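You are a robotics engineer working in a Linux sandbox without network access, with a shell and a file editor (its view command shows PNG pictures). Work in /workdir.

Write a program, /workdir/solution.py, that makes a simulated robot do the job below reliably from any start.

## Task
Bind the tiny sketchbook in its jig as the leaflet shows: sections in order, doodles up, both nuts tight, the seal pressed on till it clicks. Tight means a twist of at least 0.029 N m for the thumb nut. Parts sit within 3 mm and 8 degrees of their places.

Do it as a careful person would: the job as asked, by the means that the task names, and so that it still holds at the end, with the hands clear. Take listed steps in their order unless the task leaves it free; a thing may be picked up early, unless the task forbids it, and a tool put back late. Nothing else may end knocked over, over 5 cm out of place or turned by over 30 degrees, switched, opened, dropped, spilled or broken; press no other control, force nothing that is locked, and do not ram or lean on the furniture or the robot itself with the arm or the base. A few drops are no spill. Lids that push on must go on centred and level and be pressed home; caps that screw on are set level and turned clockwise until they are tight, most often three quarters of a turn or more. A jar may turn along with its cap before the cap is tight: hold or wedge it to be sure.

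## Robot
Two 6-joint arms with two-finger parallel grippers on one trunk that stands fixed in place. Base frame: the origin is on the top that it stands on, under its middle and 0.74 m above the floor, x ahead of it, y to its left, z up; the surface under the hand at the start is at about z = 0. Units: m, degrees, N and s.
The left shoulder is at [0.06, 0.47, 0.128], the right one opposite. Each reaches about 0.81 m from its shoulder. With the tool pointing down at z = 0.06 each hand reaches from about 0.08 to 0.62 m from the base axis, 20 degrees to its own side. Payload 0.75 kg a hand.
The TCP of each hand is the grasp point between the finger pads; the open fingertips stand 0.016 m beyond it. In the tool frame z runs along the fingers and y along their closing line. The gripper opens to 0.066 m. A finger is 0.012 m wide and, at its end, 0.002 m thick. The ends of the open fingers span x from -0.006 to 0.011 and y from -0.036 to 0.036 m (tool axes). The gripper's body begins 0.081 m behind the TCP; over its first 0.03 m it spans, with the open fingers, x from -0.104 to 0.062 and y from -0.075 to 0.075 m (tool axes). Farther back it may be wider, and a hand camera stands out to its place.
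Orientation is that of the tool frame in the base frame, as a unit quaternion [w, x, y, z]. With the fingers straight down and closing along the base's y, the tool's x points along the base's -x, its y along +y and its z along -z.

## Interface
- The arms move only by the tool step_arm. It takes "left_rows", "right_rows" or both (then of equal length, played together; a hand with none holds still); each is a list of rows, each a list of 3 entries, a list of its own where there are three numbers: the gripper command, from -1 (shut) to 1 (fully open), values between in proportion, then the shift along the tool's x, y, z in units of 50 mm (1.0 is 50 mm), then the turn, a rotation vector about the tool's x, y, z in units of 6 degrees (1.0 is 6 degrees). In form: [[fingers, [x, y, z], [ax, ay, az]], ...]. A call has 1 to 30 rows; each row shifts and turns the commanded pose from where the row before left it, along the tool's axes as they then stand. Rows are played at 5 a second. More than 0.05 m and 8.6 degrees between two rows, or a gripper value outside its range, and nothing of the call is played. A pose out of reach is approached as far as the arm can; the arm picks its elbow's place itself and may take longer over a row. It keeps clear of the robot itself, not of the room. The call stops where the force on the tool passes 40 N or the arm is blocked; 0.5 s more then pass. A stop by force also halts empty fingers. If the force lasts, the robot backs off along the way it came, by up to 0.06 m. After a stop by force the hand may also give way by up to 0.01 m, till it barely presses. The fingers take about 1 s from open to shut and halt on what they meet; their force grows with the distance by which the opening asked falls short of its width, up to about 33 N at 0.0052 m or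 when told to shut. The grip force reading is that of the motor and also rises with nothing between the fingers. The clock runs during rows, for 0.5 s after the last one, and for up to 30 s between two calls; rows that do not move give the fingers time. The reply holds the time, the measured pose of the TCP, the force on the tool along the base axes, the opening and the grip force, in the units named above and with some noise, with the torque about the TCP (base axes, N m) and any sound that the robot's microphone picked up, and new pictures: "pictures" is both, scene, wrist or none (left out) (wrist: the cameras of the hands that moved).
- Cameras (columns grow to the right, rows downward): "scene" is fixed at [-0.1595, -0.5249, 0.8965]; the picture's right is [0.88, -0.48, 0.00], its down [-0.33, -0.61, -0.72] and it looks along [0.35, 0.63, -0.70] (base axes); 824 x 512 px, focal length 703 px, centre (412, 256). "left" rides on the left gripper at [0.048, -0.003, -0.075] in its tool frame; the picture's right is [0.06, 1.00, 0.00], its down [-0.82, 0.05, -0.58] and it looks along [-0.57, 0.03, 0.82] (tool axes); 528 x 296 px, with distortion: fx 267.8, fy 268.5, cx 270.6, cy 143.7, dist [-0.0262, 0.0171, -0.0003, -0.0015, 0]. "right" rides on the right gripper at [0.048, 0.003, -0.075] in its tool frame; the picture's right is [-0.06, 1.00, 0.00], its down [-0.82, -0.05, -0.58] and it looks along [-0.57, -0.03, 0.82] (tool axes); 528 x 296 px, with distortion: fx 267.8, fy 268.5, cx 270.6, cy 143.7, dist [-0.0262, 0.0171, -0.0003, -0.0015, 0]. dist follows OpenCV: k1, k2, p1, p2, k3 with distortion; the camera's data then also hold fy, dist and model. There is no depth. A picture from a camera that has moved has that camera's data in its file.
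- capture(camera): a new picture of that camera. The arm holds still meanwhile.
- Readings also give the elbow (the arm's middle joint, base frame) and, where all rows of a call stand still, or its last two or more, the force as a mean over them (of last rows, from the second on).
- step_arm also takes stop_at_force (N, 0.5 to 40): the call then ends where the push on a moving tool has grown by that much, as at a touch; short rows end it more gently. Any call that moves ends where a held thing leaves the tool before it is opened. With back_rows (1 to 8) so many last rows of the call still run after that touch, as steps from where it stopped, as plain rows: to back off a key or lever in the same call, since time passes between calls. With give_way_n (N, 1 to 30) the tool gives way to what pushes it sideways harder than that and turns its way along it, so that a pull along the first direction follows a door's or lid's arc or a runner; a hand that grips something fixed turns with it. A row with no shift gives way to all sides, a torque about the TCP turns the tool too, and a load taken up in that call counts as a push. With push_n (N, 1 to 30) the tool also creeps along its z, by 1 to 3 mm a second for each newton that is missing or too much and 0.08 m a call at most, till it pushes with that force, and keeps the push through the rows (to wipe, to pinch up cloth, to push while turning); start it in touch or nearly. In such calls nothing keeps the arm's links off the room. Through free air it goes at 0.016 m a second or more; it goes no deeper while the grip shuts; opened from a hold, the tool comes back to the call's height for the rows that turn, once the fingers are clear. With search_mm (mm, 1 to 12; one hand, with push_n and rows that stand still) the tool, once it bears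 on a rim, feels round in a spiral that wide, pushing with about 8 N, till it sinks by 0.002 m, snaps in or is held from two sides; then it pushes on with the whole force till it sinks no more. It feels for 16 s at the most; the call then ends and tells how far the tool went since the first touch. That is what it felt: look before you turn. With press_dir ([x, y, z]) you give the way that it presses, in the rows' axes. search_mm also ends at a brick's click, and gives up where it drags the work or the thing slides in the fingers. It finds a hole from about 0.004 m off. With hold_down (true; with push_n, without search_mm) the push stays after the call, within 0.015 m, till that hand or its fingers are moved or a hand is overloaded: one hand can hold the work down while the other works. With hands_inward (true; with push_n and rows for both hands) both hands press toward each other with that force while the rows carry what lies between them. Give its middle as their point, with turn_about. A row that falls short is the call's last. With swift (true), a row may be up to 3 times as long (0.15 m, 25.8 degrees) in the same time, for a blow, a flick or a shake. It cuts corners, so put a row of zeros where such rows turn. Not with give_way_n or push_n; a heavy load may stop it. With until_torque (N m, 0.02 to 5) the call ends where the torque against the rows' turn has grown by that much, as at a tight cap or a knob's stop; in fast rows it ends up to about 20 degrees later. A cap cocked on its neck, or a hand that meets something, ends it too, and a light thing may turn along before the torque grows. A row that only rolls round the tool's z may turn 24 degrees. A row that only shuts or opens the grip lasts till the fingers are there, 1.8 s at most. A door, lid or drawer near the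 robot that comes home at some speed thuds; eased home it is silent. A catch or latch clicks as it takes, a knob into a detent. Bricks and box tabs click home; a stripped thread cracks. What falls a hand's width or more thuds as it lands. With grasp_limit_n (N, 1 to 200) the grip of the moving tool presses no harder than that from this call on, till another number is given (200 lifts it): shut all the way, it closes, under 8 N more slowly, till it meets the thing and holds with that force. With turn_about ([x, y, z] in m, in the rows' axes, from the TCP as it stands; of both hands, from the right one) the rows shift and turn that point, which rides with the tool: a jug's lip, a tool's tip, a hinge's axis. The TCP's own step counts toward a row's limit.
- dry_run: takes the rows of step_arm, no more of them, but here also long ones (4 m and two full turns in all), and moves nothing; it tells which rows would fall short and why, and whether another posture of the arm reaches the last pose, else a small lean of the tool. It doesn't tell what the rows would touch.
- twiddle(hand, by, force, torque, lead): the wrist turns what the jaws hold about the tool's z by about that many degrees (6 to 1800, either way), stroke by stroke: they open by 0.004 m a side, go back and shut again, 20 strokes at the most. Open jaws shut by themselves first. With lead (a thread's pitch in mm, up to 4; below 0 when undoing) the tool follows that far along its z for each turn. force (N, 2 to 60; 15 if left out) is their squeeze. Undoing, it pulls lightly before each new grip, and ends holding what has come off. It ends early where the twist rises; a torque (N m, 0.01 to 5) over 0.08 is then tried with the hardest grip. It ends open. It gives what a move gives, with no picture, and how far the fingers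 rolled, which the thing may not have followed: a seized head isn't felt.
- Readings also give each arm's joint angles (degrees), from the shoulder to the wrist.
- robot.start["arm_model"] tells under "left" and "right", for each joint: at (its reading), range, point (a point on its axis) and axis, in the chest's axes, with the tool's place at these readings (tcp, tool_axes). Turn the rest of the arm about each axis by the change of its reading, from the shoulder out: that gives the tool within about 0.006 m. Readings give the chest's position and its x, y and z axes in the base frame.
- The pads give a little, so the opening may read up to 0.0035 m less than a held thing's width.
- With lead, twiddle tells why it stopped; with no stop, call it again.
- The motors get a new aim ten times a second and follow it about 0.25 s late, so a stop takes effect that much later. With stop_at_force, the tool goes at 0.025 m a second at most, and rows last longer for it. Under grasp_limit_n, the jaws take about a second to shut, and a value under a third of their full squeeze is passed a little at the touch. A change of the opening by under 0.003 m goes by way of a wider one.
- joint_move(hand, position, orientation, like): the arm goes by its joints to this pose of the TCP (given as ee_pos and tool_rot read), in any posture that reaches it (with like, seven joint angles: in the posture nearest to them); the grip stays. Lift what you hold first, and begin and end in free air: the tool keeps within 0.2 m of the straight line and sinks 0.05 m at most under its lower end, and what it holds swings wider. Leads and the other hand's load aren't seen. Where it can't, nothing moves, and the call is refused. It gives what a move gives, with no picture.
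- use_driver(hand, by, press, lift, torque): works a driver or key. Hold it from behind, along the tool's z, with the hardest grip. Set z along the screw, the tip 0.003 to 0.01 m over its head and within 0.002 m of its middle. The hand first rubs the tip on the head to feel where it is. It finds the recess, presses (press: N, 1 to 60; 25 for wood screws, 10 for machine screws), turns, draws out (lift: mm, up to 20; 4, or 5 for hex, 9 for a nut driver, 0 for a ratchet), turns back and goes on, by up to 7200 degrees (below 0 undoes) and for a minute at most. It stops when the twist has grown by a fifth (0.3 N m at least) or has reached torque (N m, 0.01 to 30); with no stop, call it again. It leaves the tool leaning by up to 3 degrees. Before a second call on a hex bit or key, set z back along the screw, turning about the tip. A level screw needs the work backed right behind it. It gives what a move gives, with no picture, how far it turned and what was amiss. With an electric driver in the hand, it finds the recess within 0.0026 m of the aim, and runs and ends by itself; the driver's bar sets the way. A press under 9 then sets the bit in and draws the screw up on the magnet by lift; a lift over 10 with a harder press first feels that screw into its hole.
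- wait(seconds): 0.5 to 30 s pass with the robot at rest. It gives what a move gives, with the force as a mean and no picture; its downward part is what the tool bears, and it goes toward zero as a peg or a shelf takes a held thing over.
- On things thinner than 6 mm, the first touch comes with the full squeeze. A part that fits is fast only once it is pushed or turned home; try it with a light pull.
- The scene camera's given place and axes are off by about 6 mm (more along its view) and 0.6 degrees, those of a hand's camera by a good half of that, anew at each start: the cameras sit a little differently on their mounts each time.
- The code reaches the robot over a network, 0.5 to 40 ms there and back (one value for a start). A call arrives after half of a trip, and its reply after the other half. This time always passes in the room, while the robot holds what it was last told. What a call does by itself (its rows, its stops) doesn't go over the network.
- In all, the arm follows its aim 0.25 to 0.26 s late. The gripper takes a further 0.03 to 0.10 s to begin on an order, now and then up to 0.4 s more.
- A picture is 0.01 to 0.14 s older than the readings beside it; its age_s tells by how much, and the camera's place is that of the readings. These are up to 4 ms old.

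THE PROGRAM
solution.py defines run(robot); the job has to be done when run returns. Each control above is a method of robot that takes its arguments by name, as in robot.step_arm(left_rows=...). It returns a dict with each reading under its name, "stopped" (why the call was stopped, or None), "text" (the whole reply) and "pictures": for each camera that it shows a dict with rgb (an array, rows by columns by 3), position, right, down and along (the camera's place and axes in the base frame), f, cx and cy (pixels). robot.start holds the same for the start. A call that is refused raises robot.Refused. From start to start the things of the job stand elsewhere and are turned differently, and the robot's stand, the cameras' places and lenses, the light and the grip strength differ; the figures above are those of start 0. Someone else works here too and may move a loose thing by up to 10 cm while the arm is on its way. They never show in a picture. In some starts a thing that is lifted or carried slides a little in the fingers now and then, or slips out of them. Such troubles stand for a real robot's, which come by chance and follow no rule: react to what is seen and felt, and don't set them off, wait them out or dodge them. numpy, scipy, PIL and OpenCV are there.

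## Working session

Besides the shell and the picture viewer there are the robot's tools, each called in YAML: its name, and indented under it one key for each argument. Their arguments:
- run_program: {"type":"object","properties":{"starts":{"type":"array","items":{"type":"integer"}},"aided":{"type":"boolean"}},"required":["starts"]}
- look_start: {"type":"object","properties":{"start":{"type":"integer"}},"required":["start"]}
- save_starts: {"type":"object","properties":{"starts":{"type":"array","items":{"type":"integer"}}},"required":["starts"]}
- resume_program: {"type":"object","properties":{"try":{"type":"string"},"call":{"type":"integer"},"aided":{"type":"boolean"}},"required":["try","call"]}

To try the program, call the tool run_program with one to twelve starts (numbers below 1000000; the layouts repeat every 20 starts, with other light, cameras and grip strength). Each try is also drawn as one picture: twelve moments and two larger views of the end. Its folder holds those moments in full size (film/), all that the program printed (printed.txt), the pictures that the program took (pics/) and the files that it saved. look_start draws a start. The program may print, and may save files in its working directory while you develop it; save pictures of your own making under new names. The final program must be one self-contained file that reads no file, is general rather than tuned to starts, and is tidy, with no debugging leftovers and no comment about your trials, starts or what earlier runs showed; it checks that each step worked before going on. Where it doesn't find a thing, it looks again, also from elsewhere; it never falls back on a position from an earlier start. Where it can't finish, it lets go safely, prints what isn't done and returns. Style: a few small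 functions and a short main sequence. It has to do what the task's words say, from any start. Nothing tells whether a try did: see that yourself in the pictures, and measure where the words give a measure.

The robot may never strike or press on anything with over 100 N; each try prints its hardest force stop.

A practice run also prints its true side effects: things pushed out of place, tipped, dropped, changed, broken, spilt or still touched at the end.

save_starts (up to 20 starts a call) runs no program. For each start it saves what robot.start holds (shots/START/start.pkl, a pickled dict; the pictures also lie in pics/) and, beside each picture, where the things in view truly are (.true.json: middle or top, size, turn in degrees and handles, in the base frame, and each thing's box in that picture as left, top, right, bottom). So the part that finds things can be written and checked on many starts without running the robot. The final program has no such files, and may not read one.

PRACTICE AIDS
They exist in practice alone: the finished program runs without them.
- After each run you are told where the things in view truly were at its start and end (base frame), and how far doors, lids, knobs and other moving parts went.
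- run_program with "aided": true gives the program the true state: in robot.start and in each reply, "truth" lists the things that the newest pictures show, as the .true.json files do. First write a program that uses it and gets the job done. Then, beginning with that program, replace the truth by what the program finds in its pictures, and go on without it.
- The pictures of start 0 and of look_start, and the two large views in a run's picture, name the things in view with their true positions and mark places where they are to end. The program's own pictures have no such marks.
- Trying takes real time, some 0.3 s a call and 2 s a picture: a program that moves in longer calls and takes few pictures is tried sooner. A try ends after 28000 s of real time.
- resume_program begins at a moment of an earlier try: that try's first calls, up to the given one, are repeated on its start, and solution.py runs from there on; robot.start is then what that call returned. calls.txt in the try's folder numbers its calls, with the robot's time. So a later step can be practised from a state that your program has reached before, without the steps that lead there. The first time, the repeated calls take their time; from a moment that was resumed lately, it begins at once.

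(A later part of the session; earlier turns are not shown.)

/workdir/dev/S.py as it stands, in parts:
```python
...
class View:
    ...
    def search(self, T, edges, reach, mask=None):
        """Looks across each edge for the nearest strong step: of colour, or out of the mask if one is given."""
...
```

run_program:
  starts: [96,97,98,99,120,121,122,123,124,125,126,127]

```text
start 96: the program ran to its end; ended at 1243 s after 747 calls; force stops 0; side effects: none; picture: runs/033_start96/film.png
truly, at the start (base frame, m): back cover middle [0.383, 0.408, 0.025], turned -8.0 degrees; page section middle [0.347, 0.408, 0.02], turned -97.0 degrees; page section middle [0.263, -0.148, 0.016], turned -96.0 degrees; page section middle [0.271, 0.495, 0.016], turned -97.0 degrees; page section middle [0.271, -0.07, 0.016], turned -96.0 degrees; page section middle [0.337, 0.331, 0.016], turned -97.0 degrees; page section middle [0.253, 0.34, 0.016], turned -97.0 degrees; page section middle [0.279, 0.007, 0.016], turned -96.0 degrees; front cover middle [0.362, -0.001, 0.018], turned -96.0 degrees; spine strip middle [0.347, -0.156, 0.017], turned -96.0 degrees; thumb nut middle [0.432, -0.026, 0.017], turned -96.0 degrees; thumb nut middle [0.426, -0.086, 0.017], turned -96.0 degrees; round seal middle [0.42, -0.146, 0.016], turned -96.0 degrees; yellow t-shirt middle [0.311, -0.429, 0.037], its own corners (two of the hem, then the upper outer ends) [[0.23, -0.384, 0.002], [0.398, -0.36, 0.012], [0.376, -0.414, 0.001], [0.276, -0.43, 0.001]], the middle of its top edge [0.398, -0.489, 0.006], 19% lying open; binding parts board middle [0.336, 0.409, 0.008], turned -97.0 degrees; binding jig middle [0.31, 0.15, 0.02], turned -90.0 degrees
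truly, at the end (base frame, m): back cover middle [0.311, 0.149, 0.049], turned -90.0 degrees; page section middle [0.311, 0.15, 0.04], turned -90.0 degrees; page section middle [0.31, 0.15, 0.042], turned -90.0 degrees; page section middle [0.31, 0.15, 0.044], turned -90.0 degrees; front cover middle [0.31, 0.15, 0.053], turned -90.0 degrees; spine strip middle [0.311, 0.166, 0.053], turned 89.0 degrees; thumb nut middle [0.327, 0.166, 0.059], turned 4.0 degrees; thumb nut middle [0.295, 0.166, 0.059], turned 20.0 degrees; round seal middle [0.31, 0.142, 0.056], turned 82.0 degrees; binding jig middle [0.31, 0.15, 0.02], turned -90.0 degrees; binding parts board middle [0.344, -0.078, 0.008], turned -96.0 degrees; yellow t-shirt middle [0.311, -0.429, 0.037], its own corners (two of the hem, then the upper outer ends) [[0.23, -0.384, 0.002], [0.398, -0.36, 0.012], [0.376, -0.414, 0.001], [0.276, -0.43, 0.001]], the middle of its top edge [0.398, -0.489, 0.006], 19% lying open; binding leaflet middle [0.591, 0.195, 0.133], turned -89.0 degrees; binding parts board middle [0.336, 0.409, 0.008], turned -97.0 degrees

start 97: the program ran to its end; ended at 1240 s after 700 calls; force stops 0; side effects: none; picture: runs/033_start97/film.png
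truly, at the start (base frame, m): back cover middle [0.234, 0.262, 0.026], turned -92.0 degrees; page section middle [0.351, 0.363, 0.016], turned -90.0 degrees; page section middle [0.3, -0.256, 0.016], turned -81.0 degrees; page section middle [0.267, 0.441, 0.016], turned -90.0 degrees; page section middle [0.288, -0.179, 0.016], turned -81.0 degrees; page section middle [0.352, 0.285, 0.016], turned -90.0 degrees; page section middle [0.267, 0.285, 0.021], turned -90.0 degrees; page section middle [0.275, -0.101, 0.016], turned -81.0 degrees; front cover middle [0.358, -0.088, 0.018], turned -81.0 degrees; spine strip middle [0.383, -0.243, 0.017], turned -81.0 degrees; thumb nut middle [0.432, -0.095, 0.017], turned -81.0 degrees; thumb nut middle [0.442, -0.154, 0.017], turned -81.0 degrees; round seal middle [0.451, -0.214, 0.016], turned -81.0 degrees; binding parts board middle [0.361, -0.167, 0.008], turned -81.0 degrees; binding jig middle [0.31, 0.1, 0.02], turned -90.0 degrees; binding parts board middle [0.341, 0.363, 0.008], turned -90.0 degrees
truly, at the end (base frame, m): back cover middle [0.31, 0.1, 0.049], turned -90.0 degrees; page section middle [0.31, 0.1, 0.039], turned -91.0 degrees; page section middle [0.31, 0.1, 0.04], turned -91.0 degrees; page section middle [0.311, 0.1, 0.042], turned -91.0 degrees; page section middle [0.31, 0.1, 0.044], turned -91.0 degrees; page section middle [0.31, 0.1, 0.045], turned -91.0 degrees; front cover middle [0.31, 0.1, 0.053], turned -92.0 degrees; spine strip middle [0.311, 0.116, 0.053], turned -92.0 degrees; thumb nut middle [0.294, 0.116, 0.059], turned 26.0 degrees; thumb nut middle [0.326, 0.116, 0.059], turned 55.0 degrees; round seal middle [0.31, 0.092, 0.056], turned 99.0 degrees; binding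 jig middle [0.31, 0.1, 0.02], turned -90.0 degrees; binding parts board middle [0.361, -0.167, 0.008], turned -81.0 degrees; yellow t-shirt middle [0.311, -0.479, 0.037], its own corners (two of the hem, then the upper outer ends) [[0.23, -0.434, 0.002], [0.398, -0.409, 0.012], [0.376, -0.464, 0.001], [0.276, -0.479, 0.001]], the middle of its top edge [0.398, -0.539, 0.006], 19% lying open; binding parts board middle [0.341, 0.363, 0.008], turned -90.0 degrees; binding leaflet middle [0.62, 0.1, 0.133], turned -90.0 degrees

start 98: the program ran to its end; ended at 1166 s after 644 calls; force stops 0; side effects: none; picture: runs/033_start98/film.png
truly, at the start (base frame, m): back cover middle [0.378, 0.444, 0.019], turned 164.0 degrees; page section middle [0.32, 0.482, 0.016], turned -87.0 degrees; page section middle [0.246, -0.186, 0.016], turned -80.0 degrees; page section middle [0.231, 0.555, 0.016], turned -87.0 degrees; page section middle [0.233, -0.109, 0.016], turned -80.0 degrees; page section middle [0.324, 0.404, 0.016], turned -87.0 degrees; page section middle [0.24, 0.399, 0.016], turned -87.0 degrees; page section middle [0.22, -0.032, 0.016], turned -80.0 degrees; front cover middle [0.303, -0.018, 0.018], turned -80.0 degrees; spine strip middle [0.329, -0.172, 0.017], turned -80.0 degrees; thumb nut middle [0.377, -0.024, 0.017], turned -80.0 degrees; thumb nut middle [0.387, -0.083, 0.017], turned -80.0 degrees; round seal middle [0.397, -0.143, 0.016], turned -80.0 degrees; yellow t-shirt middle [0.261, -0.379, 0.037], its own corners (two of the hem, then the upper outer ends) [[0.18, -0.334, 0.002], [0.348, -0.31, 0.012], [0.326, -0.364, 0.001], [0.226, -0.38, 0.001]], the middle of its top edge [0.348, -0.439, 0.006],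 19% lying open; binding parts board middle [0.31, 0.481, 0.008], turned -87.0 degrees; binding leaflet middle [0.569, 0.205, 0.133], turned -91.0 degrees
truly, at the end (base frame, m): back cover middle [0.261, 0.199, 0.049], turned -90.0 degrees; page section middle [0.261, 0.199, 0.039], turned -90.0 degrees; page section middle [0.26, 0.199, 0.04], turned -90.0 degrees; page section middle [0.261, 0.199, 0.042], turned -90.0 degrees; page section middle [0.26, 0.199, 0.044], turned -90.0 degrees; page section middle [0.261, 0.199, 0.045], turned -90.0 degrees; front cover middle [0.261, 0.199, 0.053], turned -91.0 degrees; spine strip middle [0.261, 0.216, 0.053], turned -91.0 degrees; thumb nut middle [0.277, 0.216, 0.059], turned 71.0 degrees; thumb nut middle [0.245, 0.216, 0.059], turned 79.0 degrees; round seal middle [0.261, 0.191, 0.056], turned 100.0 degrees; binding jig middle [0.26, 0.2, 0.02], turned -90.0 degrees; binding parts board middle [0.306, -0.097, 0.008], turned -80.0 degrees; yellow t-shirt middle [0.261, -0.379, 0.037], its own corners (two of the hem, then the upper outer ends) [[0.18, -0.334, 0.002], [0.348, -0.31, 0.012], [0.326, -0.364, 0.001], [0.226, -0.38, 0.001]], the middle of its top edge [0.348, -0.439, 0.006], 19% lying open; binding leaflet middle [0.569, 0.205, 0.133], turned -91.0 degrees; binding parts board middle [0.31, 0.481, 0.008], turned -87.0 degrees

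start 99: the program ran to its end; ended at 1139 s after 638 calls; force stops 0; side effects: none; picture: runs/033_start99/film.png
truly, at the start (base frame, m): back cover middle [0.214, 0.231, 0.013], turned 87.0 degrees; page section middle [0.361, 0.405, 0.016], turned -93.0 degrees; page section middle [0.27, -0.159, 0.016], turned -88.0 degrees; page section middle [0.281, 0.487, 0.016], turned -93.0 degrees; page section middle [0.268, -0.081, 0.016], turned -88.0 degrees; page section middle [0.357, 0.327, 0.016], turned -93.0 degrees; page section middle [0.273, 0.331, 0.016], turned -93.0 degrees; page section middle [0.266, -0.003, 0.016], turned -88.0 degrees; front cover middle [0.35, 0.0, 0.018], turned -88.0 degrees; spine strip middle [0.354, -0.156, 0.017], turned -88.0 degrees; thumb nut middle [0.422, -0.016, 0.017], turned -88.0 degrees; thumb nut middle [0.424, -0.076, 0.017], turned -88.0 degrees; binding parts board middle [0.342, -0.079, 0.008], turned -88.0 degrees; binding jig middle [0.31, 0.15, 0.02], turned -90.0 degrees; binding parts board middle [0.351, 0.405, 0.008], turned -93.0 degrees; binding leaflet middle [0.606, 0.17, 0.133], turned -91.0 degrees
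truly, at the end (base frame, m): back cover middle [0.31, 0.15, 0.049], turned -90.0 degrees; page section middle [0.31, 0.15, 0.039], turned -91.0 degrees; page section middle [0.31, 0.15, 0.04], turned -91.0 degrees; page section middle [0.31, 0.15, 0.042], turned -91.0 degrees; page section middle [0.31, 0.15, 0.044], turned -91.0 degrees; page section middle [0.311, 0.15, 0.045], turned -91.0 degrees; front cover middle [0.31, 0.15, 0.053], turned -91.0 degrees; spine strip middle [0.311, 0.166, 0.053], turned -91.0 degrees; thumb nut middle [0.294, 0.166, 0.059], turned 30.0 degrees; thumb nut middle [0.326, 0.166, 0.059], turned 42.0 degrees; round seal middle [0.31, 0.142, 0.056], turned 90.0 degrees; binding jig middle [0.31, 0.15, 0.02], turned -90.0 degrees; binding parts board middle [0.342, -0.079, 0.008], turned -88.0 degrees; yellow t-shirt middle [0.311, -0.429, 0.037], its own corners (two of the hem, then the upper outer ends) [[0.23, -0.384, 0.002], [0.398, -0.36, 0.012], [0.376, -0.414, 0.001], [0.276, -0.43, 0.001]], the middle of its top edge [0.398, -0.489, 0.006], 19% lying open; binding parts board middle [0.351, 0.405, 0.008], turned -93.0 degrees; binding leaflet middle [0.606, 0.17, 0.133], turned -91.0 degrees

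start 120: the program ran to its end; ended at 1269 s after 673 calls; force stops 0; side effects: none; picture: runs/033_start120/film.png
truly, at the start (base frame, m): back cover middle [0.174, 0.239, 0.013], turned -176.0 degrees; page section middle [0.355, 0.429, 0.016], turned -86.0 degrees; page section middle [0.247, -0.146, 0.016], turned -95.0 degrees; page section middle [0.266, 0.501, 0.016], turned -86.0 degrees; page section middle [0.253, -0.068, 0.016], turned -95.0 degrees; page section middle [0.361, 0.351, 0.016], turned -86.0 degrees; page section middle [0.277, 0.345, 0.016], turned -86.0 degrees; page section middle [0.259, 0.01, 0.016], turned -95.0 degrees; front cover middle [0.343, 0.003, 0.018], turned -95.0 degrees; spine strip middle [0.331, -0.152, 0.017], turned -95.0 degrees; thumb nut middle [0.413, -0.021, 0.017], turned -95.0 degrees; thumb nut middle [0.409, -0.08, 0.017], turned -95.0 degrees; yellow t-shirt middle [0.311, -0.379, 0.037], its own corners (two of the hem, then the upper outer ends) [[0.23, -0.334, 0.002], [0.398, -0.31, 0.012], [0.376, -0.364, 0.001], [0.276, -0.38, 0.001]], the middle of its top edge [0.398, -0.439, 0.006], 19% lying open; binding parts board middle [0.345, 0.428, 0.008], turned -86.0 degrees; binding jig middle [0.31, 0.2, 0.02], turned -90.0 degrees; binding leaflet middle [0.62, 0.204, 0.133], turned -92.0 degrees
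truly, at the end (base frame, m): back cover middle [0.31, 0.2, 0.049], turned -90.0 degrees; page section middle [0.31, 0.2, 0.039], turned -91.0 degrees; page section middle [0.31, 0.2, 0.04], turned -91.0 degrees; page section middle [0.31, 0.2, 0.042], turned -91.0 degrees; page section middle [0.311, 0.2, 0.044], turned -91.0 degrees; page section middle [0.311, 0.2, 0.045], turned -90.0 degrees; front cover middle [0.31, 0.2, 0.053], turned -92.0 degrees; spine strip middle [0.311, 0.216, 0.053], turned 89.0 degrees; thumb nut middle [0.326, 0.216, 0.059], turned 21.0 degrees; thumb nut middle [0.294, 0.216, 0.059], turned 16.0 degrees; round seal middle [0.31, 0.192, 0.056], turned 84.0 degrees; binding jig middle [0.31, 0.2, 0.02], turned -90.0 degrees; yellow t-shirt middle [0.311, -0.379, 0.037], its own corners (two of the hem, then the upper outer ends) [[0.23, -0.334, 0.002], [0.398, -0.31, 0.012], [0.376, -0.364, 0.001], [0.276, -0.38, 0.001]], the middle of its top edge [0.398, -0.439, 0.006], 19% lying open; binding parts board middle [0.327, -0.074, 0.008], turned -95.0 degrees; binding parts board middle [0.345, 0.428, 0.008], turned -86.0 degrees; binding leaflet middle [0.62, 0.204, 0.133], turned -92.0 degrees

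start 121: the program ran to its end; ended at 1377 s after 866 calls; force stops 0; side effects: none; picture: runs/033_start121/film.png
truly, at the start (base frame, m): back cover middle [0.412, 0.209, 0.013], turned -142.0 degrees; page section middle [0.372, 0.389, 0.016], turned -88.0 degrees; page section middle [0.281, -0.206, 0.016], turned -90.0 degrees; page section middle [0.286, 0.464, 0.016], turned -88.0 degrees; page section middle [0.28, -0.128, 0.016], turned -90.0 degrees; page section middle [0.374, 0.311, 0.016], turned -88.0 degrees; page section middle [0.29, 0.308, 0.016], turned -88.0 degrees; page section middle [0.28, -0.05, 0.016], turned -90.0 degrees; front cover middle [0.364, -0.049, 0.018], turned -90.0 degrees; spine strip middle [0.365, -0.205, 0.017], turned -90.0 degrees; thumb nut middle [0.436, -0.067, 0.017], turned -90.0 degrees; thumb nut middle [0.436, -0.127, 0.017], turned -90.0 degrees; round seal middle [0.437, -0.187, 0.016], turned -90.0 degrees; binding parts board middle [0.354, -0.127, 0.008], turned -90.0 degrees; binding jig middle [0.31, 0.15, 0.02], turned -90.0 degrees; binding parts board middle [0.362, 0.388, 0.008], turned -88.0 degrees
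truly, at the end (base frame, m): back cover middle [0.31, 0.149, 0.049], turned -90.0 degrees; page section middle [0.31, 0.15, 0.039], turned -91.0 degrees; page section middle [0.309, 0.15, 0.04], turned -91.0 degrees; page section middle [0.31, 0.15, 0.042], turned -90.0 degrees; page section middle [0.31, 0.15, 0.045], turned -90.0 degrees; front cover middle [0.31, 0.15, 0.053], turned -91.0 degrees; spine strip middle [0.31, 0.166, 0.053], turned -91.0 degrees; thumb nut middle [0.294, 0.166, 0.059], turned 26.0 degrees; thumb nut middle [0.326, 0.166, 0.059], turned 47.0 degrees; round seal middle [0.31, 0.142, 0.056], turned 89.0 degrees; binding jig middle [0.31, 0.15, 0.02], turned -90.0 degrees; binding parts board middle [0.354, -0.127, 0.008], turned -90.0 degrees; yellow t-shirt middle [0.311, -0.429, 0.037], its own corners (two of the hem, then the upper outer ends) [[0.23, -0.384, 0.002], [0.398, -0.36, 0.012], [0.376, -0.414, 0.001], [0.276, -0.43, 0.001]], the middle of its top edge [0.398, -0.489, 0.006], 19% lying open; binding parts board middle [0.362, 0.388, 0.008], turned -88.0 degrees; binding leaflet middle [0.627, 0.116, 0.133], turned -90.0 degrees

start 122: the program ran to its end; ended at 1341 s after 780 calls; force stops 0; side effects: none; picture: runs/033_start122/film.png
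truly, at the start (base frame, m): back cover middle [0.203, 0.403, 0.017], turned -41.0 degrees; page section middle [0.348, 0.421, 0.016], turned -96.0 degrees; page section middle [0.286, -0.164, 0.016], turned -88.0 degrees; page section middle [0.273, 0.507, 0.016], turned -96.0 degrees; page section middle [0.283, -0.086, 0.016], turned -88.0 degrees; page section middle [0.34, 0.343, 0.016], turned -96.0 degrees; page section middle [0.256, 0.352, 0.016], turned -96.0 degrees; page section middle [0.28, -0.008, 0.016], turned -88.0 degrees; front cover middle [0.364, -0.005, 0.018], turned -88.0 degrees; spine strip middle [0.37, -0.161, 0.017], turned -88.0 degrees; yellow t-shirt middle [0.311, -0.429, 0.037], its own corners (two of the hem, then the upper outer ends) [[0.23, -0.384, 0.002], [0.398, -0.36, 0.012], [0.376, -0.414, 0.001], [0.276, -0.43, 0.001]], the middle of its top edge [0.398, -0.489, 0.006], 19% lying open; binding parts board middle [0.338, 0.422, 0.008], turned -96.0 degrees; binding jig middle [0.31, 0.15, 0.02], turned -90.0 degrees; binding leaflet middle [0.623, 0.168, 0.133], turned -89.0 degrees; binding parts board middle [0.357, -0.083, 0.008], turned -88.0 degrees
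truly, at the end (base frame, m): back cover middle [0.311, 0.149, 0.049], turned -90.0 degrees; page section middle [0.311, 0.15, 0.039], turned -91.0 degrees; page section middle [0.31, 0.15, 0.04], turned -91.0 degrees; page section middle [0.31, 0.15, 0.042], turned -91.0 degrees; page section middle [0.31, 0.15, 0.044], turned -91.0 degrees; page section middle [0.31, 0.15, 0.045], turned -91.0 degrees; front cover middle [0.311, 0.15, 0.053], turned -91.0 degrees; spine strip middle [0.311, 0.166, 0.053], turned -88.0 degrees; thumb nut middle [0.327, 0.166, 0.059], turned 49.0 degrees; thumb nut middle [0.295, 0.166, 0.059], turned 44.0 degrees; round seal middle [0.311, 0.142, 0.056], turned 92.0 degrees; binding jig middle [0.31, 0.15, 0.02], turned -90.0 degrees; binding parts board middle [0.357, -0.083, 0.008], turned -88.0 degrees; yellow t-shirt middle [0.311, -0.429, 0.037], its own corners (two of the hem, then the upper outer ends) [[0.23, -0.384, 0.002], [0.398, -0.36, 0.012], [0.376, -0.414, 0.001], [0.276, -0.43, 0.001]], the middle of its top edge [0.398, -0.489, 0.006], 19% lying open; binding parts board middle [0.338, 0.422, 0.008], turned -96.0 degrees; binding leaflet middle [0.623, 0.168, 0.133], turned -89.0 degrees

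start 123: the program ran to its end; ended at 1280 s after 739 calls; force stops 0; side effects: none; picture: runs/033_start123/film.png
truly, at the start (base frame, m): back cover middle [0.266, 0.486, 0.03], turned 136.0 degrees; page section middle [0.373, 0.417, 0.016], turned -80.0 degrees; page section middle [0.255, -0.168, 0.016], turned -94.0 degrees; page section middle [0.277, 0.48, 0.016], turned -80.0 degrees; page section middle [0.26, -0.09, 0.016], turned -94.0 degrees; page section middle [0.386, 0.34, 0.016], turned -80.0 degrees; page section middle [0.303, 0.326, 0.016], turned -80.0 degrees; page section middle [0.266, -0.013, 0.016], turned -94.0 degrees; front cover middle [0.349, -0.018, 0.018], turned -94.0 degrees; spine strip middle [0.339, -0.174, 0.017], turned -94.0 degrees; thumb nut middle [0.42, -0.041, 0.017], turned -94.0 degrees; thumb nut middle [0.416, -0.101, 0.017], turned -94.0 degrees; round seal middle [0.412, -0.161, 0.016], turned -94.0 degrees; yellow t-shirt middle [0.311, -0.429, 0.037], its own corners (two of the hem, then the upper outer ends) [[0.23, -0.384, 0.002], [0.398, -0.36, 0.012], [0.376, -0.414, 0.001], [0.276, -0.43, 0.001]], the middle of its top edge [0.398, -0.489, 0.006], 19% lying open; binding parts board middle [0.363, 0.415, 0.008], turned -80.0 degrees; binding jig middle [0.31, 0.15, 0.02], turned -90.0 degrees
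truly, at the end (base frame, m): back cover middle [0.31, 0.149, 0.049], turned -90.0 degrees; page section middle [0.311, 0.15, 0.039], turned -90.0 degrees; page section middle [0.311, 0.15, 0.04], turned -90.0 degrees; page section middle [0.31, 0.15, 0.042], turned -90.0 degrees; page section middle [0.311, 0.15, 0.044], turned -90.0 degrees; page section middle [0.311, 0.15, 0.045], turned -90.0 degrees; front cover middle [0.311, 0.15, 0.053], turned -90.0 degrees; spine strip middle [0.311, 0.166, 0.053], turned 89.0 degrees; thumb nut middle [0.326, 0.166, 0.059], turned 25.0 degrees; thumb nut middle [0.294, 0.166, 0.059], turned 4.0 degrees; round seal middle [0.311, 0.142, 0.056], turned 84.0 degrees; binding jig middle [0.31, 0.15, 0.02], turned -90.0 degrees; binding parts board middle [0.334, -0.095, 0.008], turned -94.0 degrees; yellow t-shirt middle [0.311, -0.429, 0.037], its own corners (two of the hem, then the upper outer ends) [[0.23, -0.384, 0.002], [0.398, -0.36, 0.012], [0.376, -0.414, 0.001], [0.276, -0.43, 0.001]], the middle of its top edge [0.398, -0.489, 0.006], 19% lying open; binding parts board middle [0.363, 0.415, 0.008], turned -80.0 degrees; binding leaflet middle [0.625, 0.123, 0.133], turned -91.0 degrees

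start 124: the program ran to its end; ended at 936 s after 459 calls; force stops 0; side effects: none; picture: runs/033_start124/film.png
truly, at the start (base frame, m): back cover middle [0.225, 0.497, 0.027], turned -94.0 degrees; page section middle [0.338, 0.428, 0.016], turned -87.0 degrees; page section middle [0.277, -0.195, 0.016], turned -93.0 degrees; page section middle [0.249, 0.502, 0.021], turned -87.0 degrees; page section middle [0.281, -0.117, 0.016], turned -93.0 degrees; page section middle [0.342, 0.35, 0.016], turned -87.0 degrees; page section middle [0.258, 0.346, 0.016], turned -87.0 degrees; page section middle [0.285, -0.039, 0.016], turned -93.0 degrees; front cover middle [0.369, -0.043, 0.018], turned -93.0 degrees; spine strip middle [0.361, -0.199, 0.017], turned -93.0 degrees; thumb nut middle [0.44, -0.065, 0.017], turned -93.0 degrees; thumb nut middle [0.437, -0.125, 0.017], turned -93.0 degrees; round seal middle [0.434, -0.185, 0.016], turned -93.0 degrees; yellow t-shirt middle [0.311, -0.429, 0.037], its own corners (two of the hem, then the upper outer ends) [[0.23, -0.384, 0.002], [0.398, -0.36, 0.012], [0.376, -0.414, 0.001], [0.276, -0.43, 0.001]], the middle of its top edge [0.398, -0.489, 0.006], 19% lying open; binding parts board middle [0.328, 0.428, 0.008], turned -87.0 degrees; binding jig middle [0.31, 0.15, 0.02], turned -90.0 degrees
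truly, at the end (base frame, m): back cover middle [0.31, 0.15, 0.049], turned -90.0 degrees; page section middle [0.309, 0.151, 0.039], turned -91.0 degrees; page section middle [0.309, 0.151, 0.04], turned -91.0 degrees; page section middle [0.309, 0.151, 0.042], turned -91.0 degrees; page section middle [0.309, 0.151, 0.044], turned -91.0 degrees; page section middle [0.309, 0.151, 0.045], turned -91.0 degrees; page section middle [0.309, 0.151, 0.047], turned -91.0 degrees; page section middle [0.31, 0.151, 0.049], turned -91.0 degrees; front cover middle [0.213, 0.162, 0.003], turned -83.0 degrees; spine strip middle [0.361, -0.199, 0.017], turned -93.0 degrees; thumb nut middle [0.437, -0.125, 0.017], turned -93.0 degrees; round seal middle [0.434, -0.185, 0.016], turned -93.0 degrees; binding jig middle [0.31, 0.15, 0.02], turned -90.0 degrees; binding parts board middle [0.355, -0.121, 0.008], turned -93.0 degrees; yellow t-shirt middle [0.311, -0.429, 0.037], its own corners (two of the hem, then the upper outer ends) [[0.23, -0.384, 0.002], [0.398, -0.36, 0.012], [0.376, -0.414, 0.001], [0.276, -0.43, 0.001]], the middle of its top edge [0.398, -0.489, 0.006], 19% lying open; binding parts board middle [0.328, 0.428, 0.008], turned -87.0 degrees
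back cover: the back cover has shifted in the fingers
Stopped, since the front cover is not to be found. Not bound in: front cover, spine strip, thumb nut, thumb nut, seal.

start 125: the program ran to its end; ended at 1186 s after 669 calls; force stops 0; side effects: none; picture: runs/033_start125/film.png
truly, at the start (base frame, m): back cover middle [0.474, 0.218, 0.013], turned -96.0 degrees; page section middle [0.332, 0.479, 0.016], turned -90.0 degrees; page section middle [0.294, -0.184, 0.016], turned -74.0 degrees; page section middle [0.248, 0.558, 0.016], turned -90.0 degrees; page section middle [0.273, -0.109, 0.016], turned -74.0 degrees; page section middle [0.332, 0.401, 0.016], turned -90.0 degrees; page section middle [0.248, 0.402, 0.016], turned -90.0 degrees; page section middle [0.251, -0.034, 0.016], turned -74.0 degrees; front cover middle [0.332, -0.011, 0.018], turned -74.0 degrees; spine strip middle [0.375, -0.161, 0.017], turned -74.0 degrees; thumb nut middle [0.406, -0.008, 0.017], turned -74.0 degrees; thumb nut middle [0.423, -0.066, 0.017], turned -74.0 degrees; round seal middle [0.439, -0.124, 0.016], turned -74.0 degrees; binding parts board middle [0.344, -0.089, 0.008], turned -74.0 degrees; binding jig middle [0.31, 0.2, 0.02], turned -90.0 degrees; binding parts board middle [0.322, 0.479, 0.008], turned -90.0 degrees
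truly, at the end (base frame, m): back cover middle [0.311, 0.2, 0.049], turned -90.0 degrees; page section middle [0.31, 0.201, 0.039], turned -90.0 degrees; page section middle [0.311, 0.201, 0.04], turned -90.0 degrees; page section middle [0.31, 0.201, 0.044], turned -90.0 degrees; page section middle [0.311, 0.201, 0.045], turned -90.0 degrees; front cover middle [0.31, 0.201, 0.053], turned -90.0 degrees; spine strip middle [0.311, 0.217, 0.053], turned -90.0 degrees; thumb nut middle [0.326, 0.217, 0.059], turned 58.0 degrees; thumb nut middle [0.294, 0.216, 0.059], turned 38.0 degrees; round seal middle [0.31, 0.193, 0.056], turned 104.0 degrees; binding jig middle [0.31, 0.2, 0.02], turned -90.0 degrees; binding parts board middle [0.343, -0.089, 0.008], turned -74.0 degrees; yellow t-shirt middle [0.311, -0.379, 0.037], its own corners (two of the hem, then the upper outer ends) [[0.23, -0.334, 0.002], [0.398, -0.31, 0.012], [0.376, -0.364, 0.001], [0.276, -0.38, 0.001]], the middle of its top edge [0.398, -0.439, 0.006], 19% lying open; binding leaflet middle [0.62, 0.179, 0.133], turned -88.0 degrees; binding parts board middle [0.322, 0.479, 0.008], turned -90.0 degrees
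pink section: a move of the left arm ended early (stopped in row 8 (left hand): the held thing left the tool; the commanded pose is now the measured one)

start 126: the program ran to its end; ended at 1283 s after 728 calls; force stops 0; side effects: none; picture: runs/033_start126/film.png
truly, at the start (base frame, m): back cover middle [0.177, 0.131, 0.013], turned -3.0 degrees; page section middle [0.334, 0.409, 0.016], turned -91.0 degrees; page section middle [0.311, -0.195, 0.016], turned -85.0 degrees; page section middle [0.251, 0.489, 0.016], turned -91.0 degrees; page section middle [0.304, -0.117, 0.016], turned -85.0 degrees; page section middle [0.332, 0.331, 0.016], turned -91.0 degrees; page section middle [0.248, 0.333, 0.016], turned -91.0 degrees; page section middle [0.297, -0.04, 0.016], turned -85.0 degrees; front cover middle [0.381, -0.032, 0.018], turned -85.0 degrees; spine strip middle [0.395, -0.187, 0.017], turned -85.0 degrees; thumb nut middle [0.454, -0.043, 0.017], turned -85.0 degrees; thumb nut middle [0.459, -0.103, 0.017], turned -85.0 degrees; binding parts board middle [0.378, -0.111, 0.008], turned -85.0 degrees; binding jig middle [0.31, 0.15, 0.02], turned -90.0 degrees; binding parts board middle [0.324, 0.409, 0.008], turned -91.0 degrees; binding leaflet middle [0.62, 0.15, 0.133], turned -90.0 degrees
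truly, at the end (base frame, m): back cover middle [0.31, 0.15, 0.049], turned -90.0 degrees; page section middle [0.311, 0.15, 0.039], turned -90.0 degrees; page section middle [0.311, 0.15, 0.04], turned -90.0 degrees; page section middle [0.31, 0.15, 0.042], turned -90.0 degrees; page section middle [0.311, 0.15, 0.044], turned -90.0 degrees; front cover middle [0.31, 0.15, 0.053], turned -91.0 degrees; spine strip middle [0.31, 0.166, 0.053], turned -91.0 degrees; thumb nut middle [0.294, 0.166, 0.059], turned 21.0 degrees; thumb nut middle [0.326, 0.166, 0.059], turned 20.0 degrees; round seal middle [0.31, 0.142, 0.056], turned 98.0 degrees; binding jig middle [0.31, 0.15, 0.02], turned -90.0 degrees; binding parts board middle [0.378, -0.111, 0.008], turned -85.0 degrees; yellow t-shirt middle [0.311, -0.429, 0.037], its own corners (two of the hem, then the upper outer ends) [[0.23, -0.384, 0.002], [0.398, -0.359, 0.012], [0.376, -0.414, 0.001], [0.276, -0.429, 0.001]], the middle of its top edge [0.398, -0.489, 0.006], 19% lying open; binding parts board middle [0.324, 0.409, 0.008], turned -91.0 degrees; binding leaflet middle [0.62, 0.15, 0.133], turned -90.0 degrees
yellow section: a move of the left arm ended early (stopped in row 12 (left hand): the held thing left the tool; the commanded pose is now the measured one)
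spine strip: a move of the right arm ended early (stopped in row 5 (right hand): the held thing left the tool; the commanded pose is now the measured one)

start 127: the program ran to its end; ended at 1060 s after 618 calls; force stops 0; side effects: none; picture: runs/033_start127/film.png
truly, at the start (base frame, m): back cover middle [0.428, 0.284, 0.018], turned -151.0 degrees; page section middle [0.364, 0.434, 0.016], turned -86.0 degrees; page section middle [0.265, -0.141, 0.016], turned -86.0 degrees; page section middle [0.275, 0.506, 0.016], turned -86.0 degrees; page section middle [0.258, -0.063, 0.016], turned -86.0 degrees; page section middle [0.369, 0.356, 0.016], turned -86.0 degrees; page section middle [0.285, 0.351, 0.016], turned -86.0 degrees; page section middle [0.252, 0.014, 0.016], turned -86.0 degrees; front cover middle [0.336, 0.021, 0.018], turned -86.0 degrees; spine strip middle [0.348, -0.135, 0.017], turned -86.0 degrees; thumb nut middle [0.409, 0.009, 0.017], turned -86.0 degrees; thumb nut middle [0.414, -0.051, 0.017], turned -86.0 degrees; round seal middle [0.419, -0.111, 0.016], turned -86.0 degrees; yellow t-shirt middle [0.311, -0.379, 0.037], its own corners (two of the hem, then the upper outer ends) [[0.23, -0.334, 0.002], [0.398, -0.31, 0.012], [0.376, -0.364, 0.001], [0.276, -0.38, 0.001]], the middle of its top edge [0.398, -0.439, 0.006], 19% lying open; binding parts board middle [0.354, 0.434, 0.008], turned -86.0 degrees; binding leaflet middle [0.612, 0.218, 0.133], turned -90.0 degrees
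truly, at the end (base frame, m): back cover middle [0.311, 0.199, 0.049], turned -90.0 degrees; page section middle [0.31, 0.2, 0.04], turned -90.0 degrees; page section middle [0.31, 0.2, 0.044], turned -90.0 degrees; front cover middle [0.311, 0.2, 0.053], turned -90.0 degrees; spine strip middle [0.311, 0.217, 0.053], turned -90.0 degrees; thumb nut middle [0.295, 0.216, 0.059], turned -144.0 degrees; thumb nut middle [0.327, 0.216, 0.059], turned 53.0 degrees; round seal middle [0.311, 0.192, 0.056], turned 98.0 degrees; binding jig middle [0.31, 0.2, 0.02], turned -90.0 degrees; yellow t-shirt middle [0.311, -0.379, 0.037], its own corners (two of the hem, then the upper outer ends) [[0.23, -0.334, 0.002], [0.398, -0.31, 0.012], [0.376, -0.364, 0.001], [0.276, -0.38, 0.001]], the middle of its top edge [0.398, -0.439, 0.006], 19% lying open; binding parts board middle [0.332, -0.058, 0.008], turned -86.0 degrees; binding parts board middle [0.354, 0.434, 0.008], turned -86.0 degrees; binding leaflet middle [0.612, 0.218, 0.133], turned -90.0 degrees
```

```bash
cd /workdir/runs; awk '/STATE grey/{f=1} f' 033_start124/log.txt | grep -v "^  fit\|move l to \[280\|move r to \[ 280" | cut -c1-150 | head -90
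```

```text
STATE grey 639.0
  c334 move r to [371.6 -46.8  41. ] [-0.   0.1 -2.8] err [-0.7  1.2  1.9] [-0.  -0.2 -0.1] F [-1.4 -2.4 -1.2] w 66.0
#62 look right sight/locate/fetch front cover t=651
  spot front cover [367.2 -45.9  13.6] [ 1.4 -0.5 -3.7] score 0.63
  c337 fingers 64 -> 66.0 grip 0.0 z 43.9
  c338 move r to [367.1 -47.8  11.6] [ 1.4 -0.5 -3.7] err [ 0.6 -0.5  1.4] [ 0.2 -0.2 -0. ] F [-3.3 -4.9 -0.3] w 66.0
  c339 fingers 0 -> 48.9 grip 9.3 z 13.1
  held [0.  2.4 0.5] [0. 0. 0.]
  c340 move r to [367.1 -47.8  32.7] [ 1.4 -0.5 -3.7] err [ 0.1 -0.5 -3.3] [-0.1  0.1 -0. ] F [ 1.   0.9 -2.5] w 48.9
  c342 move r to [165.   77.6  24.5] [0. 0. 0.] err [-1.3  0.1  0.9] [ 0.1 -0.2  0.1] F [-1.1 -5.3 -0.7] w 48.9
  c343 move r to [165.   77.6  -0.5] [0. 0. 0.] err [0.5 0.5 4.4] [ 0.3 -0.2  0.2] F [ -2.6 -20.6   0.1] w 48.9
  c345 fingers 61 -> 60.9 grip 0.0 z 4.6
  c346 move r to [165.5  77.8  29.6] [ 0.1 -0.2  0.2] err [-0.1 -0.4 -2.9] [-0.2  0.   0. ] F [-0.9 -0.9 -4. ] w 60.9
  c348 move l to [165.5  81.5  33. ] [0.  0.  0.2] err [ 1.1 -0.5  0. ] [0.1 0.1 0.2] F [ 0.1 -2.2 -1. ] w 66.0
#63 look left sight/locate/fetch front cover t=683
  c351 move l to [160.   80.5 200. ] [22.4 22.4 88. ] err [ 0.5 -1.1 -0.7] [-0.1 -0.2  0.1] F [ 3.4 -7.7  2.3] w 66.0
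#64 look left scan/look_around/places/locate front cover t=690
  c354 move l to [213.2 161.4  31.2] [ 0.   0.  96.1] err [1.7 1.  0.7] [ 0.   0.2 -0. ] F [ 0.1  0.  -1.6] w 66.0
#65 look left sight/locate/fetch front cover t=699
  spot front cover [213.4 161.1  -0.7] [ 0.  -0.   6.6] score 0.81
  c357 move l to [213.3 162.1  34.6] [ 0.  -0.   6.6] err [ 1.1 -0.5 -0. ] [0.  0.1 0. ] F [ 1.9 -2.9 -1.3] w 66.0
#66 look left sight/locate/fetch front cover t=710
  spot front cover [213.8 161.4  -0.5] [ 0.  -0.   6.4] score 0.82
  c360 move l to [212.8 161.3  32.5] [ 0.  -0.  96.4] err [ 0.6  1.2 -1.1] [ 0.3 -0.1  0. ] F [-0.3  0.  -3.6] w 66.0
#67 look left sight/locate/fetch front cover t=721
  spot front cover [213.2 161.   -0.5] [-0.   0.   6.3] score 0.87
  c363 move l to [213.1 162.   34.8] [-0.   0.   6.3] err [ 1.5  0.1 -0.4] [0.2 0.  0.2] F [-0.3  1.3 -3.1] w 66.0
#68 look left sight/locate/fetch front cover t=730
  spot front cover [213.8 161.   -0.6] [0.1 0.  6.7] score 0.69
  c367 move r to [290. -90. 200.] [11.8 11.8 89.4] err [-0.4  0.2 -1.2] [0.2 0.1 0. ] F [3.  5.  3.5] w 66.0
#69 look right scan/survey/places/locate front cover t=749
  c370 move r to [ 290. -230.  200.] [11.8 11.8 89.4] err [ 0.6 -1.5 -1.2] [ 0.2 -0.1  0. ] F [2.7 2.1 0.8] w 66.0
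#70 look right scan/survey/places/locate front cover t=754
  c374 move l to [160.  30. 200.] [27.4 27.4 86.9] err [-0.1  1.   0.6] [-0.   0.1 -0.1] F [-1.2  1.1 -2.3] w 66.0
#71 look left scan/survey/places/locate front cover t=763
  c377 move l to [260.  60. 200.] [11.8 11.8 89.4] err [-0.  -1.   0.6] [ 0.   0.2 -0.1] F [ 2.5 -3.  -0.4] w 66.0
#72 look left scan/survey/places/locate front cover t=766
  c380 move l to [260. 200. 200.] [11.8 11.8 89.4] err [ 0.6  0.  -0.8] [-0.1 -0.   0.2] F [-1.   0.3 -3.3] w 66.0
#73 look left scan/survey/places/locate front cover t=771
  c383 move l to [260. 340. 200.] [11.8 11.8 89.4] err [1.3 0.8 0.9] [-0.  -0.1 -0. ] F [-1.4  0.2 -1.5] w 66.0
#74 look left scan/survey/places/locate front cover t=774
  c386 move l to [260. 480. 200.] [11.8 11.8 89.4] err [-0.8  0.8 -0.3] [-0.1  0.1  0.1] F [-5.   0.  -2.2] w 66.0
#75 look left scan/survey/places/locate front cover t=778
  c389 move l to [212.9 163.8  30. ] [-0.3  0.6 96.2] err [ 0.3  1.5 -0.2] [0.2 0.  0.2] F [-0.2  0.8 -1.4] w 66.0
#76 look left sight/locate/fetch front cover t=791
  spot front cover [213.  160.9  -0.1] [-0.2  0.7  6.3] score 0.83
  c392 move l to [213.3 162.1  35.2] [-0.2  0.7  6.3] err [ 0.2 -0.4 -0.3] [-0.1  0.2 -0.1] F [ 0.4 -0.5 -0.6] w 66.0
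#77 look left sight/locate/fetch front cover t=802
  spot front cover [213.9 161.   -0.6] [0.1 0.  6.3] score 0.66
  c395 move l to [212.9 160.8  32.4] [ 0.  -0.  96.3] err [-0.2 -0.2 -0.1] [0.1 0.1 0.1] F [-0.2 -1.3 -1.2] w 66.0
#78 look left sight/locate/fetch front cover t=812
  spot front cover [213.3 160.9  -0.5] [-0.   0.   6.6] score 0.85
  c398 move l to [213.1 161.9  34.8] [-0.   0.   6.6] err [ 0.4 -0.2  0.6] [ 0.  -0.1  0. ] F [-3.2  5.6  0.7] w 66.0
#79 look left sight/locate/fetch front cover t=824
  spot front cover [213.9 160.8  -0.8] [0.1 0.  6.5] score 0.71
  c402 move r to [230. -60. 200.] [11.8 11.8 89.4] err [-0.1  0.7  1. ] [-0.   0.2  0. ] F [-1.5 -2.2 -1.9] w 66.0
#80 look right scan/survey/places/locate front cover t=844
  c405 move r to [ 230. -200.  200.] [11.8 11.8 89.4] err [ 0.6 -1.7 -0.8] [-0.2 -0.   0. ] F [ 1.5  1.7 -0.8] w 66.0
#81 look right scan/survey/places/locate front cover t=848
  c409 move l to [160.  60. 200.] [27.4 27.4 86.9] err [ 0.2 -0.3  0.7] [-0.2  0.1  0.1] F [ 2.1 -3.5  1.7] w 66.0
#82 look left scan/survey/places/locate front cover t=858
  c412 move l to [200.  90. 200.] [11.8 11.8 89.4] err [-0.6 -0.5 -0.5] [ 0.3  0.1 -0.2] F [ 3.2 -6.6  1.2] w 66.0
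#83 look left scan/survey/places/locate front cover t=861
  c415 move l to [200. 230. 200.] [11.8 11.8 89.4] err [ 0.2 -0.8  0.7] [-0.2  0.2  0. ] F [ 0.9 -2.2  0.1] w 66.0
#84 look left scan/survey/places/locate front cover t=865
  c418 move l to [200. 370. 200.] [11.8 11.8 89.4] err [-1.   0.5  1. ] [-0.3  0.  -0.1] F [-0.7  0.7 -0.2] w 66.0
#85 look left scan/survey/places/locate front cover t=869
  c421 move l to [200. 510. 200.] [11.8 11.8 89.4] err [ 1.1  1.7 -0.2] [ 0.   0.2 -0. ] F [-3.8 -0.8 -1.8] w 66.0
#86 look left scan/survey/places/locate front cover t=873
  c424 move l to [213.1 162.4  31. ] [-0.   0.  96.4] err [-1.   1.3 -0.5] [0.1 0.  0.1] F [ 2.7 -3.8 -1.4] w 66.0
#87 look left sight/locate/fetch front cover t=889
  spot front cover [213.3 161.1  -0.4] [-0.   0.   6.5] score 0.82
  c427 move l to [213.2 162.1  34.9] [-0.   0.   6.5] err [-0.   0.1 -1.4] [-0.1  0.1 -0. ] F [-0.2  2.9 -1.4] w 66.0
#88 look left sight/locate/fetch front cover t=899
  spot front cover [214.1 161.   -0.7] [0.1 0.  6.6] score 0.79
  c430 move l to [213.1 160.9  32.3] [ 0.1 -0.1 96.6] err [-0.5  1.  -0.6] [0.1 0.  0.3] F [ 0.1  1.1 -2.7] w 66.0
#89 look left sight/locate/fetch front cover t=910
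  spot front cover [213.5 160.8  -0.8] [ 0.6 -0.4  6.7] score 0.82
  c433 move l to [213.2 161.4  34.5] [ 0.6 -0.4  6.7] err [-1.  -0.7 -0.3] [ 0.1 -0.  -0. ] F [ 0.  -1.1 -1.1] w 66.0
#90 look left sight/locate/fetch front cover t=920
  spot front cover [213.9 160.9  -0.4] [ 0.1 -0.   6.5] score 0.73
  c437 fingers 66 -> 66.0 grip 0.2 z 34.6
  c438 move l to [212.4 160.1  59.6] [ 0.7 -0.4  6.7] err [-0.7 -0.6 -0.8] [0.  0.3 0.4] F [ 3.2 -5.4 -0.3] w 66.0
  c439 move l to [211.8 159.4 100. ] [0.  0.  7.1] err [-1.4  0.4 -0.5] [0.1 0.1 0. ] F [ 1.2 -0.7 -2. ] w 66.0
  c440 move l to [211.8 159.4 140. ] [0.  0.  7.1] err [-1.   0.1  0.8] [-0.   0.   0.1] F [ 3.8 -5.6  0.8] w 66.0
  c441 move r to [ 279.5 -229.9  140. ] [ 0.  0. 90.] err [ 0.4  0.4 -1. ] [0.1 0.2 0.1] F [-1.1 -1.5 -3.8] w 66.0
```

```bash
cd /workdir/runs; python - <<'E'
import glob,re,numpy as np,collections
for run,pat in(('031',r'move r to \[ *1[34]\d\.\d* +[45]\d\.\d* +(-?\d\.\d*) *\] .* err \[(.*?)\]'),('033',r'move r to \[ *1[67]\d\.\d* +[78]\d\.\d* +(-?\d\.\d*) *\] .* err \[(.*?)\]')):
    R=collections.defaultdict(list)
    for f in sorted(glob.glob(run+'*/log.txt')):
        part=''
        for l in open(f):
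            if l.startswith('#'): part=' '.join(l.split()[4:6])
            m=re.search(pat,l)
            if m: R[part.split()[-1] if 'section' not in part else 'page'].append(float(m.group(2).split()[2]))
    for k,v in R.items(): print(run,k,len(v),np.round(np.percentile(v,[0,25,50,75,90,100]),1))
E
grep -c TROUBLE 033*/log.txt; grep -h "move r to \[16.*\] .*err" 033_start12[0-2]/log.txt | grep -v " 2[0-9]\.[0-9]*\] \[" | cut -c1-130 | head -20
```

```text
031 page 18 [0.2 1.  1.4 1.7 2.1 2.8]
031 cover 4 [0.6 0.9 1.2 1.6 1.8 1.9]
031 strip 10 [0.2 0.7 1.4 1.7 2.4 3.3]
031 nut 18 [-1.6 -0.8  0.2  1.2  1.4  1.9]
031 t=1534 1 [-0.3 -0.3 -0.3 -0.3 -0.3 -0.3]
031 t=1213 1 [0.6 0.6 0.6 0.6 0.6 0.6]
031 t=1178 1 [0.4 0.4 0.4 0.4 0.4 0.4]
031 t=1176 1 [3.5 3.5 3.5 3.5 3.5 3.5]
031 t=1482 1 [-0.3 -0.3 -0.3 -0.3 -0.3 -0.3]
031 t=1173 1 [-0.4 -0.4 -0.4 -0.4 -0.4 -0.4]
031 t=1450 1 [0.4 0.4 0.4 0.4 0.4 0.4]
031 t=1215 1 [0.1 0.1 0.1 0.1 0.1 0.1]
031 t=1515 1 [0.6 0.6 0.6 0.6 0.6 0.6]
033 page 21 [0.6 1.8 2.6 3.  3.3 4.1]
033 strip 11 [0.8 1.4 2.  2.5 3.4 4.2]
033 nut 21 [-0.3  0.3  0.8  1.2  2.3  3.4]
033 t=1188 1 [0.3 0.3 0.3 0.3 0.3 0.3]
033 cover 4 [1.7 1.8 2.2 3.  3.8 4.4]
033 t=1282 1 [-0.5 -0.5 -0.5 -0.5 -0.5 -0.5]
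033 t=1259 1 [0.9 0.9 0.9 0.9 0.9 0.9]
033 t=1195 1 [2.3 2.3 2.3 2.3 2.3 2.3]
033 t=1102 1 [1.5 1.5 1.5 1.5 1.5 1.5]
033 t=1200 1 [-0.5 -0.5 -0.5 -0.5 -0.5 -0.5]
033 t=983 1 [3.3 3.3 3.3 3.3 3.3 3.3]
033 t=1156 2 [2.8 2.9 3.  3.1 3.2 3.2]
033 t=1094 1 [-0.6 -0.6 -0.6 -0.6 -0.6 -0.6]
033 t=1061 1 [2.2 2.2 2.2 2.2 2.2 2.2]
033_start120/log.txt:0
033_start121/log.txt:0
033_start122/log.txt:0
033_start123/log.txt:0
033_start124/log.txt:1
033_start125/log.txt:1
033_start126/log.txt:2
033_start127/log.txt:0
033_start96/log.txt:0
033_start97/log.txt:0
033_start98/log.txt:0
033_start99/log.txt:0
  c105 move r to [165.   78.3  -0.5] [0. 0. 0.] err [-0.3  0.1  3. ] [ 0.2 -0.1 -0. ] F [ -3.5 -15.7  -1. ] w 44.4
  c332 move r to [165.   77.   -0.5] [0. 0. 0.] err [0.2 0.8 3.4] [ 0.4 -0.1  0.2] F [3.  9.3 1.1] w 45.8
  c385 move r to [165.   77.1  28. ] [0. 0. 0.] err [ 1.1 -0.4  4. ] [ 0.2 -0.   0.1] F [ -3.5 -18.4  -1.5] w 11.5
  c386 move r to [165.   77.1   3. ] [0. 0. 0.] err [ 1.1 -0.1  1. ] [0.2 0.  0.3] F [ 3.3 14.5  2.5] w 11.5
  c389 move r to [165.9  77.1  28. ] [0.2 0.  0.3] err [-0.1 -0.3 -3.7] [-0.3  0.   0.4] F [ 0.2  4.2 -2.7] w 23.4
  c507 move r to [165.   75.6   0.7] [0. 0. 0.] err [-0.8  0.   2.4] [ 0.1  0.  -0.1] F [ -3.  -16.3  -0.3] w 11.2
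  c634 move r to [165.   76.4   2.4] [0. 0. 0.] err [-0.5  1.   0.3] [ 0.2 -0.1  0.2] F [ 3.2 12.   0.9] w 11.2
  c134 move r to [165.   77.6  -0.5] [0. 0. 0.] err [1.1 1.7 4.1] [ 0.3 -0.2  0.1] F [ -5.2 -22.   -1.1] w 44.4
  c137 move r to [166.2  79.5  30.6] [ 0.3 -0.2  0.2] err [-0.1 -0.7 -5.1] [-0.3 -0.  -0.1] F [ 2.6 12.4 -2.3] w 56.3
  c203 move r to [165.   78.8  -0.5] [0. 0. 0.] err [0.5 1.8 1.6] [ 0.3 -0.   0.3] F [ 3.5 19.5  5.5] w 44.4
  c335 move r to [165.   78.7  22. ] [0. 0. 0.] err [-2.9 -0.   0.4] [0.  0.  0.2] F [ -3.6 -15.2  -2.2] w 49.0
  c336 move r to [165.   78.7  -0.5] [0. 0. 0.] err [ 0.  -1.2  1.7] [ 0.1 -0.  -0.2] F [1.3 3.4 0.6] w 49.0
  c371 move r to [165.   82.7  -0.5] [  0.   0. 180.] err [1.7 0.1 1.5] [-0.2  0.1  0.1] F [ 4.6 22.5  4.5] w 45.8
  c425 move r to [165.   76.3   2.3] [0. 0. 0.] err [-0.5 -0.6  0.5] [ 0.2 -0.3 -0. ] F [ 4.6 20.8  4.3] w 11.2
  c428 move r to [166.1  74.8  26. ] [ 0.3 -0.3 -0.3] err [-0.6 -2.6 -3.6] [-0.5  0.1 -0.2] F [ -2.1 -11.   -4.8] w 23.4
  c619 move r to [165.   77.1   2.5] [0. 0. 0.] err [-0.4  1.4  0.1] [0.  0.1 0.1] F [-0.5 -5.1 -1. ] w 10.9
  c819 move r to [165.   75.8   2.5] [0. 0. 0.] err [-0.9 -0.1 -0.5] [0.  0.1 0.3] F [-0.5 -2.5 -0.4] w 11.2
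  c164 move r to [165.   77.3  -0.5] [0. 0. 0.] err [0.4 0.5 1.8] [ 0.3 -0.1 -0. ] F [ 2.6 13.4  1.4] w 44.5
  c235 move r to [165.   78.4  -0.5] [0. 0. 0.] err [-1.6  0.1  1.8] [ 0.1  0.  -0.3] F [-1.7 -8.  -0.2] w 44.5
  c388 move r to [165.   83.7  23. ] [  0.   0. 180.] err [ 1.4 -1.1  2.8] [-0.  -0.   0.2] F [0.5 5.5 1.4] w 45.8
```

```bash
cd /workdir/runs; python - <<'E'
import glob,re
for f in sorted(glob.glob('033*/log.txt')):
    c={}; cur=[]
    for l in open(f):
        if l.startswith('#') and ('sight' in l or 'survey' in l or 'look_around' in l):
            w=l.split(); cur.append('s' if 'sight' in l else 'V' if 'survey' in l else 'a')
        if l.startswith('STATE'): c[l.split()[1]]=''.join(cur).replace('VVVVVVV','V'); cur=[]
    print(f[4:12],' '.join(f'{k[:3]}:{v}' for k,v in c.items()))
E
```

```text
start120 bac:Vs whi:s pin:ss blu:s yel:s gre:s ora:s gre:s fro:s spi:sVssssVssas thu:ssss thu:ssss sea:ssss
start121 bac:Vs whi:s pin:ss blu:s yel:ss gre:s ora:s gre:s fro:ss spi:ss thu:ssss thu:ssss sea:ssss
start122 bac:Vssssss whi:s pin:sss blu:s yel:ss gre:s ora:s gre:s fro:s spi:ssas thu:ssss thu:ssss sea:ssss
start123 bac:Vs whi:s pin:sss blu:Vs yel:ss gre:s ora:s gre:s fro:s spi:ss thu:ssss thu:sssass sea:ssss
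start124 bac:Vsss whi:s pin:ss blu:Vs yel:ss gre:s ora:s gre:s
start125 bac:Vs whi:s pin:ssas blu:s yel:ss gre:s ora:s gre:s fro:s spi:ss thu:ssss thu:ssss sea:ssss
start126 bac:Vs whi:s pin:ss blu:s yel:ssas gre:s ora:s gre:s fro:ss spi:sass thu:ssss thu:ssss sea:ssss
start127 bac:Vs whi:s pin:ss blu:s yel:s gre:s ora:s gre:s fro:s spi:ss thu:ssss thu:ssss sea:ssss
start96/ bac:Vs whi:Vs pin:sss blu:s yel:s gre:s ora:s gre:s fro:s spi:ss thu:ssss thu:ssss sea:ssss
start97/ bac:Vs whi:s pin:ss blu:s yel:ss gre:s ora:ss gre:ss fro:ssas spi:ss thu:ssss thu:ssss sea:ssss
start98/ bac:Vs whi:s pin:ss blu:ss yel:sss gre:s ora:s gre:s fro:s spi:ss thu:ssss thu:ssss sea:ssss
start99/ bac:Vs whi:s pin:sss blu:s yel:ss gre:s ora:s gre:s fro:s spi:ss thu:ssss thu:ssssss sea:ssss
```

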